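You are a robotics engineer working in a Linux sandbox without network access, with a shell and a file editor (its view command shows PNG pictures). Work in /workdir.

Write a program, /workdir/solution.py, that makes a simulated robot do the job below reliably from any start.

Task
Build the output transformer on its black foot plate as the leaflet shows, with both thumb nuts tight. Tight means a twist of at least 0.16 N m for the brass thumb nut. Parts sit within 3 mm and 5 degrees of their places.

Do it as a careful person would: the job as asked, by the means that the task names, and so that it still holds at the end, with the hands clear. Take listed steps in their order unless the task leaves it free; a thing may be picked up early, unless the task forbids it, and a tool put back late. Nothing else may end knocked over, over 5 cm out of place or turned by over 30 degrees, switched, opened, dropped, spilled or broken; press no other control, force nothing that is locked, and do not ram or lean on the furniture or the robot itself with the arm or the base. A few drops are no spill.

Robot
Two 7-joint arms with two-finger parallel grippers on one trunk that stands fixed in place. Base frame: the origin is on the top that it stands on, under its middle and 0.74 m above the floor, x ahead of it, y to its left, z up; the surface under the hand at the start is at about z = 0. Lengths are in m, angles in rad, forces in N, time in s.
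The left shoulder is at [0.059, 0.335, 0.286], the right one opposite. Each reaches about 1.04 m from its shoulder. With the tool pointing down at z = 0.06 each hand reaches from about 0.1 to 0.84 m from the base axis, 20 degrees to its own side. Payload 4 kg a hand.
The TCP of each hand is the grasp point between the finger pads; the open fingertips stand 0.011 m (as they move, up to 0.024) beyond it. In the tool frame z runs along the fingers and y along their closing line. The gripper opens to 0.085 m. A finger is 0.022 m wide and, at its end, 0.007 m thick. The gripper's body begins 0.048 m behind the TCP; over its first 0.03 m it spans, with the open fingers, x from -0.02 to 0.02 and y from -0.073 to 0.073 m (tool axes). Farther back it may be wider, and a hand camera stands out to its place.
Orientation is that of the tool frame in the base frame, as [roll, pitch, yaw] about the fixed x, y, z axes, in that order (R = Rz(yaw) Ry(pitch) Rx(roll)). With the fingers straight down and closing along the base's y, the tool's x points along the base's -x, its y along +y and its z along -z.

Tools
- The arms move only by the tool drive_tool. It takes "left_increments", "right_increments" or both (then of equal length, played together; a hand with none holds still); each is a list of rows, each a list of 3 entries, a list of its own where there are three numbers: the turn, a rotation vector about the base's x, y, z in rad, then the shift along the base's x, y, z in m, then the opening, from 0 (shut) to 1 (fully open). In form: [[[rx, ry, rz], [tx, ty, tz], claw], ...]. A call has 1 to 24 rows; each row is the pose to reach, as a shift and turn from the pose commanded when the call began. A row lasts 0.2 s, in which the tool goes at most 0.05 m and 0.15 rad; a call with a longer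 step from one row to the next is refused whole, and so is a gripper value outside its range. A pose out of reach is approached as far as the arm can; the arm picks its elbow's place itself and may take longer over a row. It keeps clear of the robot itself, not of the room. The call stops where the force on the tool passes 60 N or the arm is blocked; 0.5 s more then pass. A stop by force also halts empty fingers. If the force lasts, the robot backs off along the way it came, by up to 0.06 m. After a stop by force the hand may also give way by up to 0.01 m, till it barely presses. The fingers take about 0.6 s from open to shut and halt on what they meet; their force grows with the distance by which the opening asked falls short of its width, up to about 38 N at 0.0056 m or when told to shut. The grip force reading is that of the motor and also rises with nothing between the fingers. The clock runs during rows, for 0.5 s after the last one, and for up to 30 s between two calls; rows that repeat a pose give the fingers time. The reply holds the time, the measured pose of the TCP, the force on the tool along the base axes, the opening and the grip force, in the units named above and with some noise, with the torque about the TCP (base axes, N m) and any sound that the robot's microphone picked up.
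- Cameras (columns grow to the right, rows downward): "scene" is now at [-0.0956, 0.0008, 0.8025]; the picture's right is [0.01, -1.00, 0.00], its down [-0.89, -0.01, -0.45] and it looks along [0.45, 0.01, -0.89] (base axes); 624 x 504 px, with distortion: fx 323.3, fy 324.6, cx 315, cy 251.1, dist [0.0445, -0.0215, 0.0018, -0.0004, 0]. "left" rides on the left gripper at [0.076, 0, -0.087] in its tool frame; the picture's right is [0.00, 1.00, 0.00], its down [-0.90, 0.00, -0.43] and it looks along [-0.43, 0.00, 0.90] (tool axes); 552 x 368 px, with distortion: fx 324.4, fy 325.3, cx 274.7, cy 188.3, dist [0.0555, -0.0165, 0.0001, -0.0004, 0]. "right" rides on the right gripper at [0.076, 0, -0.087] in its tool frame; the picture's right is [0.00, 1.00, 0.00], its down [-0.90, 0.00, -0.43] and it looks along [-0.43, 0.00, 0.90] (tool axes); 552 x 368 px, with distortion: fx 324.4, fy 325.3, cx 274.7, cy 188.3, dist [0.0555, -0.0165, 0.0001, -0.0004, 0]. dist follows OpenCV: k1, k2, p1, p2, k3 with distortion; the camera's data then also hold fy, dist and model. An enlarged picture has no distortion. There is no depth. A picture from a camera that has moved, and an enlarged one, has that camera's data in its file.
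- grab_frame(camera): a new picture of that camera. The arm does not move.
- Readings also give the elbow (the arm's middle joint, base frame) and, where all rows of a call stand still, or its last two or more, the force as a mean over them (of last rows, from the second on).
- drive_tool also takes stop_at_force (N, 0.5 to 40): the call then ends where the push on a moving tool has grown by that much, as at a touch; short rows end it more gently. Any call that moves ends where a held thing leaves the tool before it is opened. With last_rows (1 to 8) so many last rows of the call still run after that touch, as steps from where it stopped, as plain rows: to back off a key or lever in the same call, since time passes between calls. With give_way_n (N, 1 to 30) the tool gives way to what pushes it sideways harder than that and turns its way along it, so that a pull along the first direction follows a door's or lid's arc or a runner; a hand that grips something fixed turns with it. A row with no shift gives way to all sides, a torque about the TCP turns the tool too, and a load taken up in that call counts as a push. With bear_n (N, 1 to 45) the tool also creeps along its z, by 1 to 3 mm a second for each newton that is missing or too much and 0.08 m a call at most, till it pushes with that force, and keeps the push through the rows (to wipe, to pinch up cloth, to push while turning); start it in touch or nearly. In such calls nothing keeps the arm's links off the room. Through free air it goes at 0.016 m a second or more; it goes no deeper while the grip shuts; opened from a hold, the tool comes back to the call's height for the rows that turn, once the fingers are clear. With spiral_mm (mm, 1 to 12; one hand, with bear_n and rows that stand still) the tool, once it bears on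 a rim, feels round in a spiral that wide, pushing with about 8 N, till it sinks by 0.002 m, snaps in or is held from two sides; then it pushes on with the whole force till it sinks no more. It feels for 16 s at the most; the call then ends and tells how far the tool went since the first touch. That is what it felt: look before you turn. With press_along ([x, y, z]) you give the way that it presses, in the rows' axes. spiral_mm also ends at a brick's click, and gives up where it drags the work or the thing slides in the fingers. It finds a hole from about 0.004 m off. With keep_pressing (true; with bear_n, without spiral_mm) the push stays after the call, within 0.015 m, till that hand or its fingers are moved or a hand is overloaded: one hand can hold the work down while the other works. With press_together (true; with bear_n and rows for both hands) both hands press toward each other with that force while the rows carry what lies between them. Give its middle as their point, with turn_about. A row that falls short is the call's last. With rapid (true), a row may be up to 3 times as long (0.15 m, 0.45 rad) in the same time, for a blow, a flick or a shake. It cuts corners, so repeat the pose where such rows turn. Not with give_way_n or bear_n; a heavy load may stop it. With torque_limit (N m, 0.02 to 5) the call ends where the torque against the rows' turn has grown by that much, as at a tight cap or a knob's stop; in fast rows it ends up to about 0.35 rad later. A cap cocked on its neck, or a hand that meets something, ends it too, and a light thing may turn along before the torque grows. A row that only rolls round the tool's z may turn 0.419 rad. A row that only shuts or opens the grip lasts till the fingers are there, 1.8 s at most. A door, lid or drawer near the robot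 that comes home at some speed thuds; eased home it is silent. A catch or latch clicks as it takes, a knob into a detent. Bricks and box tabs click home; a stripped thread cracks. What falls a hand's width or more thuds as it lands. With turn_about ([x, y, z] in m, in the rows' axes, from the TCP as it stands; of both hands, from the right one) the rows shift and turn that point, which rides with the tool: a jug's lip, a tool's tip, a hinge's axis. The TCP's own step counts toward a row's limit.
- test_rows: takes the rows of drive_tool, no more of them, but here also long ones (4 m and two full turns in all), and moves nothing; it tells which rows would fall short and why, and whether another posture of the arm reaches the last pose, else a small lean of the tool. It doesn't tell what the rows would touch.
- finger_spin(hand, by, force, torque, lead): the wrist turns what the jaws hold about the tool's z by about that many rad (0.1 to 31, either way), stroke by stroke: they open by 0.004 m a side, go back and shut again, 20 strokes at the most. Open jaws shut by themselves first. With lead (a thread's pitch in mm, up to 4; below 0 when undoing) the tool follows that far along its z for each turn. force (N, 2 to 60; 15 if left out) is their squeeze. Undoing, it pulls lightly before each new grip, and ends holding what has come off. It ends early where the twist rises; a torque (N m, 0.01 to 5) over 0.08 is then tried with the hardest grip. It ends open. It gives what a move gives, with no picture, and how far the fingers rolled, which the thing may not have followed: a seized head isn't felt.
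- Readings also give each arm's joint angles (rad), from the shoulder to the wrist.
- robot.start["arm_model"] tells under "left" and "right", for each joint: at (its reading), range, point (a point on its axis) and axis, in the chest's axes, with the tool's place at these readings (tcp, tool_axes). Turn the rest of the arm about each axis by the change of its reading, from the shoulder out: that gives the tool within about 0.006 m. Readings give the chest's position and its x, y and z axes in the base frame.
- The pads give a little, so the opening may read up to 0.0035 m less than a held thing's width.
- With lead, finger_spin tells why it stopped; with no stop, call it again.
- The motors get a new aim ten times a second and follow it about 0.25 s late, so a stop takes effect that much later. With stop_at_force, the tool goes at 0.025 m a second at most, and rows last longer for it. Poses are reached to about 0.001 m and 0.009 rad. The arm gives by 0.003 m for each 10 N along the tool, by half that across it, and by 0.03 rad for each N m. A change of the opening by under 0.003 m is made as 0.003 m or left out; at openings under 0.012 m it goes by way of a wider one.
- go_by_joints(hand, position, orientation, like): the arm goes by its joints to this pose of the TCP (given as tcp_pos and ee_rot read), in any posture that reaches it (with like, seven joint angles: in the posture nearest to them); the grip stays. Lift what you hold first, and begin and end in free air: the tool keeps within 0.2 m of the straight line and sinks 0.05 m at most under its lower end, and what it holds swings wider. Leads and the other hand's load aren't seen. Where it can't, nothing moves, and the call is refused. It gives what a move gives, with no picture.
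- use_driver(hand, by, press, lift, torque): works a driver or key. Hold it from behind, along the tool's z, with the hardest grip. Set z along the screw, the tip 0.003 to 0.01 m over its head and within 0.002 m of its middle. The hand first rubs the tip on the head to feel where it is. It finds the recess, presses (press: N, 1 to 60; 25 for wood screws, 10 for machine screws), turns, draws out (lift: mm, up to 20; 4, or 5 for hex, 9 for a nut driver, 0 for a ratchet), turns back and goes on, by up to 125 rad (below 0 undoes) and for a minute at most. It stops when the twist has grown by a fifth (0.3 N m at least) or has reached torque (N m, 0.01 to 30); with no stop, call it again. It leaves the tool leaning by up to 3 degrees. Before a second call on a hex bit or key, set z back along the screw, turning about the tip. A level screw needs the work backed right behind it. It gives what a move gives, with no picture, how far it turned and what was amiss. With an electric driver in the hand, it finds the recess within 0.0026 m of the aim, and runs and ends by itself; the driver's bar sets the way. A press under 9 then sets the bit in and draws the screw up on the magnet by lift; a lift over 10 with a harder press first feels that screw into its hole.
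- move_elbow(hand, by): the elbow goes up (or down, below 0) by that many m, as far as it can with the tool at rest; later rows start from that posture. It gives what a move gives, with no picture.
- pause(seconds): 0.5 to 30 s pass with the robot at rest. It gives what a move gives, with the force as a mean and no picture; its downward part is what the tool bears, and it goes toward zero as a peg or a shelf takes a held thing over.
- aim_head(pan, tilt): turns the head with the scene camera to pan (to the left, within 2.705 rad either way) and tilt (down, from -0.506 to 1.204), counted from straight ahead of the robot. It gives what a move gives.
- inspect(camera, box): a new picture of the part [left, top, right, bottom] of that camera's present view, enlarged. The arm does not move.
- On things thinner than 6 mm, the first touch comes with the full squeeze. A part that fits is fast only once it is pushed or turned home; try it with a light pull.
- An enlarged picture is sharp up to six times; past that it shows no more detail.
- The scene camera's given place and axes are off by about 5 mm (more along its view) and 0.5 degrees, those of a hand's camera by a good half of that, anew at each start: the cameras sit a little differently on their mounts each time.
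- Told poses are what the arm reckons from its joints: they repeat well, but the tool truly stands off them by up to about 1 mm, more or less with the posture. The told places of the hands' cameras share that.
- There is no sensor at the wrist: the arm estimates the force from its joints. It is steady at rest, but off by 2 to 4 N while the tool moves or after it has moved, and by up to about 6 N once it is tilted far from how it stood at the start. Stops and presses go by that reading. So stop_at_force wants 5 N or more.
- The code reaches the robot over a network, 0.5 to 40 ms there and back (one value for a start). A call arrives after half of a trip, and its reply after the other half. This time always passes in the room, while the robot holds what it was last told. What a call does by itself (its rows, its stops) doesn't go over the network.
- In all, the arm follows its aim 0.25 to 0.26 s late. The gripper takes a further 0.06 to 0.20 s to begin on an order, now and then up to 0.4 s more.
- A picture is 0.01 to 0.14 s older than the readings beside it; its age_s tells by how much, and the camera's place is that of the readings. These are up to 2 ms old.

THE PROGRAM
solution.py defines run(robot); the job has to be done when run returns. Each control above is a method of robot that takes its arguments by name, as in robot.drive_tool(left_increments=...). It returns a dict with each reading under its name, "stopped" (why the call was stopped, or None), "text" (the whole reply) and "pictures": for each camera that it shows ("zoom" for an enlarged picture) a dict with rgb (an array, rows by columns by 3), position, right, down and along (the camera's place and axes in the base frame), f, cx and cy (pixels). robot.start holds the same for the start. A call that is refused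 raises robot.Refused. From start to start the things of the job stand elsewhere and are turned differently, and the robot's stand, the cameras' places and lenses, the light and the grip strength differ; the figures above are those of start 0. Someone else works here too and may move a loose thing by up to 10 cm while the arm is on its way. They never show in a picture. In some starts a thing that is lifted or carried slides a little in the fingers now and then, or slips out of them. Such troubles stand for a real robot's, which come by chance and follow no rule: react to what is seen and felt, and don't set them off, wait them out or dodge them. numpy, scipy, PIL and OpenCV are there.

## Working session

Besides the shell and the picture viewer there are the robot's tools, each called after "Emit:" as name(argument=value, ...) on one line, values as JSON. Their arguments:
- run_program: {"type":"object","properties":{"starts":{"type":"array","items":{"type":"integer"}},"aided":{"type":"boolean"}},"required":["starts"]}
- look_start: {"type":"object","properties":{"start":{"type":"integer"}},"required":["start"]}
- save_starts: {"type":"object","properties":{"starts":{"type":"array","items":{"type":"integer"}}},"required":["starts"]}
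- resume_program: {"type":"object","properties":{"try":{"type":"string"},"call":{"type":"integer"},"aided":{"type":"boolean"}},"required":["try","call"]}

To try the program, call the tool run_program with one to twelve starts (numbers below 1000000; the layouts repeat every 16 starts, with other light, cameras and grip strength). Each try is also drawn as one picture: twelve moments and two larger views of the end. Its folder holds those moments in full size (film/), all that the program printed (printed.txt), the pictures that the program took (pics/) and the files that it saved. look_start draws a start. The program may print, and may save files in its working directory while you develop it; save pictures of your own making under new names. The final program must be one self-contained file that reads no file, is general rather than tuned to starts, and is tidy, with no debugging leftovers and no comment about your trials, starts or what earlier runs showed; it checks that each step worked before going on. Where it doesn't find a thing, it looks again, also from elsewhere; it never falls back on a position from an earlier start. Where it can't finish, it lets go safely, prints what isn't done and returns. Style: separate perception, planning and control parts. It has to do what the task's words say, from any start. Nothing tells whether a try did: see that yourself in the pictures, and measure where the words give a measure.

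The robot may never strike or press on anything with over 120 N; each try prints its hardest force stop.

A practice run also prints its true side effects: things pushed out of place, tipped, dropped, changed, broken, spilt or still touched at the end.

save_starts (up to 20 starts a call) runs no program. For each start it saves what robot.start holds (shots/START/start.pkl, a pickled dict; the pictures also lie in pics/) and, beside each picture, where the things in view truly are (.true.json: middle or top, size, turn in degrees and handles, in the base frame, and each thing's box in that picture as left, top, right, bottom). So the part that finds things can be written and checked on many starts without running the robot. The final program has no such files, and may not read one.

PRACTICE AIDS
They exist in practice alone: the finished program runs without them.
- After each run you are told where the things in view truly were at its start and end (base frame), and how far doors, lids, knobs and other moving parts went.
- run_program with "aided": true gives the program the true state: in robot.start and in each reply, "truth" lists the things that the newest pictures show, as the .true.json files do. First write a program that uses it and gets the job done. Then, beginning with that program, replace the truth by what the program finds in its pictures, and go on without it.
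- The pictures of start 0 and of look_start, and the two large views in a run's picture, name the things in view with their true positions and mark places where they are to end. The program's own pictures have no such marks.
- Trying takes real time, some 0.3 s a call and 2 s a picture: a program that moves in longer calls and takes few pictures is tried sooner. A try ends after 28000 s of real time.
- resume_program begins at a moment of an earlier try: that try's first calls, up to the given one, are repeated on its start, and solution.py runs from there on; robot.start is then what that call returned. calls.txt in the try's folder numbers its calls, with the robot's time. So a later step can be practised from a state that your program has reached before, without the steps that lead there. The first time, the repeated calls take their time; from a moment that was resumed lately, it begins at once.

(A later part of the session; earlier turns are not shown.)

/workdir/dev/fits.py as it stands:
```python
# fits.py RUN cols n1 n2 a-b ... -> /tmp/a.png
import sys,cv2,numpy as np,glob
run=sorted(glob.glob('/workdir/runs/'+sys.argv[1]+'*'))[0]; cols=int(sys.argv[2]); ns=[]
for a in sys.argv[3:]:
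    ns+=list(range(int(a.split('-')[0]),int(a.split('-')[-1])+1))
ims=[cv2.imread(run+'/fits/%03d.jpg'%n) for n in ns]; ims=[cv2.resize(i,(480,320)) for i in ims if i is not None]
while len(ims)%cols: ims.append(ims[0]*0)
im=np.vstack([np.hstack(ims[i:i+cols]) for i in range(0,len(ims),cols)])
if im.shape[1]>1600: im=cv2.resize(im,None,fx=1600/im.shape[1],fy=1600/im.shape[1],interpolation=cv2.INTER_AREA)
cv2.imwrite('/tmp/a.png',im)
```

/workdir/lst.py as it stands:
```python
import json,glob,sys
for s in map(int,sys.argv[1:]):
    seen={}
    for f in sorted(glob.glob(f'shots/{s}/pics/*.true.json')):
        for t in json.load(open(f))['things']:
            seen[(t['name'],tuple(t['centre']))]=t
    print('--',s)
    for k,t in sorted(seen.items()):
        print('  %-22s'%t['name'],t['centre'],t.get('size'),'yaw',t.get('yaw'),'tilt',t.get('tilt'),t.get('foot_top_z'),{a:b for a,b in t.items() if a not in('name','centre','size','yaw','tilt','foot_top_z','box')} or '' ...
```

View /tmp/a.png

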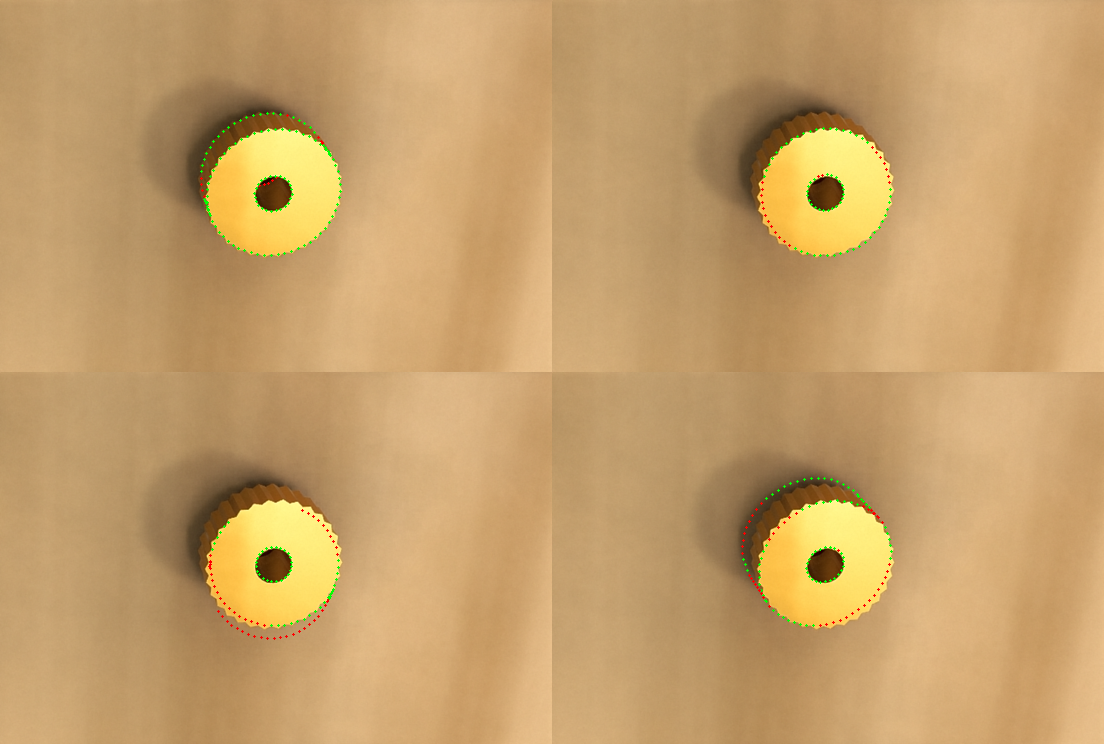

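```bash
cd /workdir && grep -nE "STEP|SETBACK|seated|pick_out|forgot" runs/018_start0/log.txt | cut -c1-210 | head -50; awk '/STEP 11/{f=1} f' runs/018_start0/log.txt | head -24 | cut -c1-220
```

```text
40:  65.8    forgot []
41:  65.8    pick_out (0, 0.88) 9 35.5s [('red coil', [531.0, 237.0, 5.0], 0), ('yellow coil', [52.0, 202.0, 6.0], 0), ('terminal board', [385.0, -145.0, 25.0], 0), ('thumb nut', [158.0, -157.0, -0.0], 21), ('t
42:  65.8    pick_out (1, 0.82) 9 15.4s [('red coil', [315.0, 264.0, 13.0], 14), ('spacer', [262.0, 46.0, 17.0], 0), ('core bar', [159.0, -55.0, 21.0], 79)] missing []
43:  65.8 STEP 0 core 43
61: 130.4    seated core 0.91 [ 0.18 -0.38 -0.45  1.78 -0.9  -0.13]
62: 130.4 STEP 1 washer 76
81: 165.9    seated washer 0.87 [ 0.39 -0.67  0.63 -5.27 -8.55 -1.51]
82: 165.9 STEP 2 red coil 110
90: 180.7 !! SETBACK the left arm stopped short: stopped in row 4 (left hand): the held thing left the tool; the commanded pose is now the measured one
92: 182.1 STEP 2 red coil 121
111: 219.0    seated red coil 0.61 [-0.01 -0.54  0.19 -8.7   3.57 -1.79]
112: 219.0 STEP 3 washer 155
131: 256.1    seated washer 0.81 [ 0.31  0.44  1.6  13.86 13.62 -7.6 ]
132: 256.1 STEP 4 yellow coil 190
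144: 290.1 STEP 4 yellow coil 208
163: 328.4    seated yellow coil 0.69 [ 0.15 -0.57  0.04 -4.54  1.58 -1.34]
164: 328.4 STEP 5 washer 243
183: 363.2    seated washer 0.83 [  0.25   0.06  -0.16  -7.41 -12.1  -10.35]
184: 363.2 STEP 6 red coil 278
186: 366.0    forgot []
187: 366.0    pick_out (0, 0.88) 9 4.4s [] missing ['red coil']
188: 366.0    pick_out (1, 0.82) 9 6.3s [('red coil', [314.0, 262.0, 12.0], 15)] missing []
195: 394.6 !! SETBACK the red coil isn't where it was seen
197: 397.3 STEP 6 red coil 299
199: 400.6    forgot []
200: 400.6    pick_out (0, 0.88) 9 2.1s [('red coil', [344.0, 317.0, 5.0], 0)] missing []
201: 400.6    pick_out (1, 0.82) 9 0.1s [] missing []
220: 438.3    seated red coil 0.68 [-0.33  0.07 -0.15  1.73  3.46 -8.5 ]
221: 438.3 STEP 7 core bar 344
238: 482.8 STEP 7 core bar 369
260: 516.3    seated core bar 0.86 [  0.11   0.09  -0.64  -7.39 -14.32   7.81]
261: 516.3 STEP 8 clamp 404
280: 552.1    seated clamp 0.59 [  0.08  -0.51  -0.79   1.17 -57.01  -2.1 ]
282: 552.1 STEP 9 spacer 442
301: 607.9    seated spacer 0.9 [ 0.23  0.06 -1.93  2.04  1.25  0.  ]
302: 607.9 STEP 10 spacer 477
323: 654.8    seated spacer 0.94 [-0.72  0.49 -1.35 -3.05 -1.21  0.02]
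324: 654.8 STEP 11 terminal board 517
343: 693.1    seated terminal board 0.67 [ 0.29  0.41 -4.67 -0.56 44.94 -5.31]
345: 693.1 !! SETBACK the terminal board doesn't sit right
347: 694.5 STEP 11 terminal board 558
358: 723.4 !! SETBACK there is no way to grip the terminal board
360: 728.5 STEP 11 terminal board 572
367: 736.0 !! SETBACK there is no way to grip the terminal board
369: 740.7 STEP 11 terminal board 578
376: 748.5 !! SETBACK there is no way to grip the terminal board
378: 753.9 STEP 11 terminal board 584
385: 761.8 !! SETBACK there is no way to grip the terminal board
387: 767.4 STEP 11 terminal board 590
394: 775.3 !! SETBACK there is no way to grip the terminal board
 654.8 STEP 11 terminal board 517
 654.8    plan terminal board 1 ('right', 'cost 0.10', 'tilt 0', 'yaw 90', 'open 48', array([ 0.  , -0.  , 15.54])) 0.2s
 663.5    follow #206 q0.89 m0.99 at [ 385.06 -143.72   24.35] moved [-0.05  0.85 -0.38  0.75  0.61  0.33] 0.2s
 663.5    plan terminal board 1 ('right', 'cost 0.05', 'tilt 0', 'yaw 90', 'open 48', array([ 0.  ,  0.  , 15.54])) 0.3s
 665.2    follow #207 q0.96 m1.07 at [ 384.64 -143.91   24.48] moved [-0.42 -0.18  0.13 -0.31  0.71 -0.69] 0.1s
 665.2    follow #208 q0.91 m1.01 at [ 384.82 -143.8    24.46] moved [ 0.18  0.1  -0.02  0.26 -0.74  0.08] 0.2s
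 668.5      [526] drive_tool r {'stop_at_force': 9} [ 385.2 -144.2   39.8] F [0.3, 0.9, 0.3] w 0.048 q3 -0.03 
 673.0    find_in_hand #209 q0.77 at [ 0.48  0.32 15.31] moved [ 0.04  0.32 -0.03 -1.71  1.34 -1.74] 0.0s
 679.1    refine #210 q0.49 at [249.52 -55.7    7.78] moved [ -0.16   0.7    7.08 -11.96  -5.42   9.11] 0.2s
 679.1    find_in_hand #214 q0.83 at [ 0.56  0.11 15.  ] moved [ 0.08 -0.2  -0.31 -0.81  2.55 -0.04] 0.0s
 681.6    find_in_hand #215 q0.87 at [ 0.45  0.17 14.96] moved [-0.11  0.05 -0.04  3.74  0.27  0.81] 0.0s
 682.4    aim error [ 0.26 -0.46 -0.47  0.78  2.37  7.15]
 682.4    find_in_hand #216 q0.78 at [ 0.22  0.02 14.81] moved [-0.23 -0.15 -0.14  0.    0.13  0.5 ] 0.0s
 683.2    aim error [-0.87 -0.16 -0.04 -0.3   2.37 -1.6 ]
 683.2    find_in_hand #217 q0.77 at [ 0.46  0.29 15.29] moved [ 0.12  0.19  0.41 -1.17  0.52  0.69] 0.0s
 684.0    aim error [ 0.17  0.3   0.4  -0.48  2.76 -1.38]
 685.7      [548] drive_tool r {'stop_at_force': 7} [249.  -54.6 136.7] F [0.3, 0.2, -0.4] w 0.036 q3 -0.07 
 686.6      [549] drive_tool r {'stop_at_force': 7} [249.  -54.6 129.2] F [0.3, 0.3, -0.8] w 0.036 q3 -0.06 
 693.1    refine #218 q0.67 at [249.57 -54.   110.11] moved [ 0.29  0.41 -4.67 -0.56 44.94 -5.31] 0.1s
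 693.1    seated terminal board 0.67 [ 0.29  0.41 -4.67 -0.56 44.94 -5.31]
 693.1    locate #220 q0.90 at [249.81 -53.98 107.33] moved [  0.52   0.42 -27.44   4.98 395.27  -5.77] 0.6s
 693.1 !! SETBACK the terminal board doesn't sit right
 693.1 Setback: the terminal board doesn't sit right
 694.5 STEP 11 terminal board 558
```

```bash
cd /workdir && grep -vE "refine|locate" runs/018_start7/log.txt | head -12 | cut -c1-600; python lst.py 7 | head -30
```

```text
  73.0    forgot []
  73.0    pick_out (0, 0.88) 9 28.8s [('red coil', [155.0, 236.0, 12.0], 16), ('yellow coil', [260.0, 397.0, 15.0], 0), ('terminal board', [385.0, 56.0, 26.0], 0), ('thumb nut', [437.0, -25.0, 16.0], 0), ('thumb nut', [176.0, 157.0, 16.0], 0), ('washer', [396.0, -117.0, 24.0], 0), ('washer', [310.0, -117.0, 24.0], 0), ('washer', [225.0, -117.0, 24.0], 0), ('core bar', [442.0, 409.0, 16.0], 0), ('clamp', [385.0, 236.0, 26.0], 0), ('spacer', [424.0, -200.0, 8.0], 0), ('spacer', [215.0, 243.0, 17.0], 0), ('red coil', [322.0, 501.0, 5.0], 0)] missing ['core']
  73.0    pick_out (1, 0.82) 9 23.9s [('core', [132.0, 69.0, 12.0], 90)] missing []
  73.0 STEP 0 core 43
  73.0    plan core 1 None 0.0s
  73.0 Traceback (most recent call last):
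  File "solution.py", line 2198, in run
    else: _run(robot)
          ~~~~^^^^^^^
  File "solution.py", line 2079, in run
    builder.build()
    ~~~~~~~~~~~~~^^
-- 7
  brass thumb nut        [0.176, 0.156, 0.016] [0.024, 0.024, 0.014] yaw 18.0 tilt 0 [0.009, 0.023] 
  brass thumb nut        [0.436, -0.025, 0.016] [0.024, 0.024, 0.014] yaw 22.0 tilt 0 [0.009, 0.023] 
  brown terminal board   [0.385, 0.055, 0.028] [0.14, 0.036, 0.01] yaw -90.0 tilt 0 [0.023, 0.033] 
  ceramic spacer         [0.215, 0.242, 0.017] [0.014, 0.014, 0.016] yaw 164.0 tilt 0 [0.009, 0.025] 
  ceramic spacer         [0.423, -0.2, 0.008] [0.014, 0.014, 0.016] yaw -122.0 tilt 0 [0.0, 0.016] 
  core bar               [0.441, 0.407, 0.016] [0.084, 0.024, 0.014] yaw 136.0 tilt 0 [0.009, 0.023] 
  insulating washer      [0.225, -0.117, 0.024] [0.054, 0.048, 0.002] yaw -90.0 tilt 0 [0.023, 0.025] 
  insulating washer      [0.31, -0.117, 0.024] [0.054, 0.048, 0.002] yaw -90.0 tilt 0 [0.023, 0.025] 
  insulating washer      [0.395, -0.117, 0.024] [0.054, 0.048, 0.002] yaw -90.0 tilt 0 [0.023, 0.025] 
  red coil               [0.155, 0.235, 0.011] [0.054, 0.048, 0.011] yaw 91.0 tilt 14 [0.0, 0.022] 
  red coil               [0.321, 0.499, 0.006] [0.054, 0.048, 0.011] yaw -50.0 tilt 0 [0.0, 0.011] 
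  steel clamp            [0.385, 0.235, 0.022] [0.14, 0.034, 0.01] yaw -90.0 tilt 0 [0.017, 0.027] 
  three-legged core      [0.132, 0.068, 0.012] [0.084, 0.024, 0.056] yaw 92.0 tilt 90 [0.0, 0.024] 
  transformer kit board  [0.31, 0.145, 0.012] [0.62, 0.28, 0.023] yaw -90.0 tilt 0 [0.0, 0.023] 
  transformer leaflet    [0.596, 0.158, 0.133] [0.42, 0.193, 0.265] yaw -89.0 tilt 0 [0.0, 0.265] 
  yellow coil            [0.26, 0.395, 0.015] [0.054, 0.048, 0.011] yaw 26.0 tilt 0 [0.009, 0.02] 
```

```bash
cd /workdir && sed -n '347,360p' runs/018_start0/log.txt | cut -c1-200; sed -n '132,146p;221,242p' runs/018_start0/log.txt | cut -c1-200;  python dev/fits.py 018_start0 4 210-213 218-221 178-181
```

```text
 694.5 STEP 11 terminal board 558
 694.5    plan terminal board 1 ('left', 'cost 0.14', 'tilt 3', 'yaw -90', 'open 48', array([ 0.  , -0.  , 15.54])) 0.1s
 703.8    follow #222 q0.79 m0.78 at [249.43 -55.89 104.38] moved [ -0.14  -1.89  -5.72  42.92  57.18 -14.63] 3.7s
 703.8    plan terminal board 1 ('right', 'cost 0.09', 'tilt 6', 'yaw 89', 'open 48', array([ 0.  ,  0.  , 15.54])) 0.1s
 714.7    follow #223 q0.82 m0.91 at [249.55 -54.12 106.3 ] moved [   0.12    1.76    1.92    4.49 3041.18   47.84] 3.7s
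 714.7    plan terminal board 1 None 0.0s
 714.7    plan terminal board 16 None 0.0s
 721.8    follow #224 q0.92 m0.97 at [249.33 -53.99 106.45] moved [-0.22  0.13  0.14  0.76  0.17 -1.08] 0.1s
 723.4    follow #225 None
 723.4    plan terminal board 1 None 0.0s
 723.4    plan terminal board 16 None 0.0s
 723.4 !! SETBACK there is no way to grip the terminal board
 723.4 Setback: there is no way to grip the terminal board
 728.5 STEP 11 terminal board 572
 256.1 STEP 4 yellow coil 190
 256.1    plan yellow coil 1 None 1.6s
 256.1    plan yellow coil 24 ('right', 'cost 2.84', 'tilt 22', 'yaw 150', 'open 66', array([ 4.  ,  0.  , 22.16])) 2.4s
 265.6    follow #93 q0.80 m1.07 at [ 52.95 202.23   5.47] moved [ 0.83  0.14 -0.21  0.52  1.   -0.99] 0.1s
 265.6    plan yellow coil 1 None 1.8s
 265.6    plan yellow coil 24 ('right', 'cost 2.77', 'tilt 23', 'yaw 150', 'open 66', array([ 4.  ,  0.  , 22.16])) 2.6s
 272.5    follow #94 q0.87 m1.16 at [ 53.04 202.24   5.56] moved [ 0.08  0.01  0.09 -0.93 -0.75  0.51] 0.1s
 272.5    follow #95 q0.83 m1.11 at [ 52.99 202.23   5.53] moved [-0.04 -0.01 -0.03  0.64  0.65 -0.27] 0.2s
 275.5      [197] drive_tool r {'stop_at_force': 9} [ 64.1 196.4  24.5] F [1.0, 0.0, -0.9] w 0.0663 q3 -0.13 
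 279.3    find_in_hand #96 q0.89 at [ 5.31  0.74 22.24] moved [ 0.26  0.74 -0.09  0.86  1.42  0.15] 0.0s
 285.4      [204] drive_tool r {'stop_at_force': 7} [278.9 149.9  40.1] F [1.8, 0.0, -0.8] w 0.0539 q3 -0.05 
 286.8      [205] drive_tool r {'stop_at_force': 7} [278.6 150.3  33.3] F [1.1, 0.0, -1.2] w 0.0539 q3 -0.05 
 290.1 STEP 4 yellow coil 208
 290.1    plan yellow coil 1 ('left', 'cost 0.24', 'tilt 0', 'yaw -135', 'open 60', array([ 0. ,  0. , 17.3])) 0.5s
 298.1    follow #97 q0.82 m1.09 at [271.   157.99  13.97] moved [ 1.   -2.01 -0.53 -0.29  0.5  -6.57] 0.2s
 438.3 STEP 7 core bar 344
 438.3    plan core bar 1 None 0.0s
 438.3    plan core bar 16 None 1.3s
 451.4    follow #144 q0.91 m1.01 at [161.74 -54.48  10.19] moved [  2.25   0.13 -11.09 714.09 950.47  99.54] 0.4s
 453.2    follow #145 q0.97 m1.07 at [160.85 -55.78   9.28] moved [-0.89 -1.31 -0.91 26.05 -8.72  2.38] 0.1s
 453.2    follow #146 q0.87 m0.96 at [161.34 -54.63  12.42] moved [  0.48   1.16   3.13  23.41 -24.53   7.17] 0.2s
 453.2    plan core bar 1 None 0.2s
 453.2    plan core bar 16 ('right', 'cost 2.54', 'tilt 18', 'yaw -132', 'open 36', array([ 4.  ,  0.  , 23.62])) 0.8s
 459.4    follow #147 q0.82 m0.91 at [161.23 -54.61  13.41] moved [ -0.1    0.02   0.99  37.6  -30.09  -0.45] 0.2s
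 459.4    plan core bar 1 None 0.1s
 459.4    plan core bar 16 ('right', 'cost 2.29', 'tilt 16', 'yaw -132', 'open 34', array([ 0.  ,  0.  , 20.62])) 0.9s
 463.1    follow #148 q0.94 m1.04 at [161.59 -54.78  12.62] moved [  0.36  -0.17  -0.78 -13.47   0.63   4.69] 0.2s
 463.1    follow #149 q0.88 m0.97 at [161.42 -54.61  13.04] moved [ -0.17   0.17   0.42 -11.58  19.17  -3.89] 0.2s
 466.9      [358] drive_tool r {'stop_at_force': 9} [162.3 -48.9  32.2] F [-0.1, 0.4, -0.3] w 0.0335 q3 -0.06 
 470.3    find_in_hand #150 q0.83 at [ 0.64  0.22 21.36] moved [ -0.15   0.22   0.64  -9.57 -17.07  -5.12] 0.0s
 477.9      [365] drive_tool r {'stop_at_force': 7} [279.1 160.1  44.1] F [0.7, 0.4, -1.4] w 0.0239 q3 0.01 
 479.4      [366] drive_tool r {'stop_at_force': 7} [279.1 160.4  35.4] F [1.4, -0.2, -2.1] w 0.0239 q3 0.01 
 482.8 STEP 7 core bar 369
 482.8    plan core bar 1 ('right', 'cost 0.14', 'tilt 0', 'yaw 180', 'open 36', array([ 0.  ,  0.  , 19.12])) 0.3s
 486.5    follow #151 q0.94 m1.04 at [270.44 160.98  13.  ] moved [  0.44   0.98  -3.    10.85 -30.14  -4.53] 1.1s
 486.5    plan core bar 1 ('right', 'cost 0.52', 'tilt 2', 'yaw 180', 'open 36', array([ 0.  , -0.  , 22.12])) 0.6s
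 489.5    follow #152 q1.00 m1.11 at [269.82 160.46  15.21] moved [ -0.62  -0.52   2.21 -10.98  30.41   8.56] 0.1s
```

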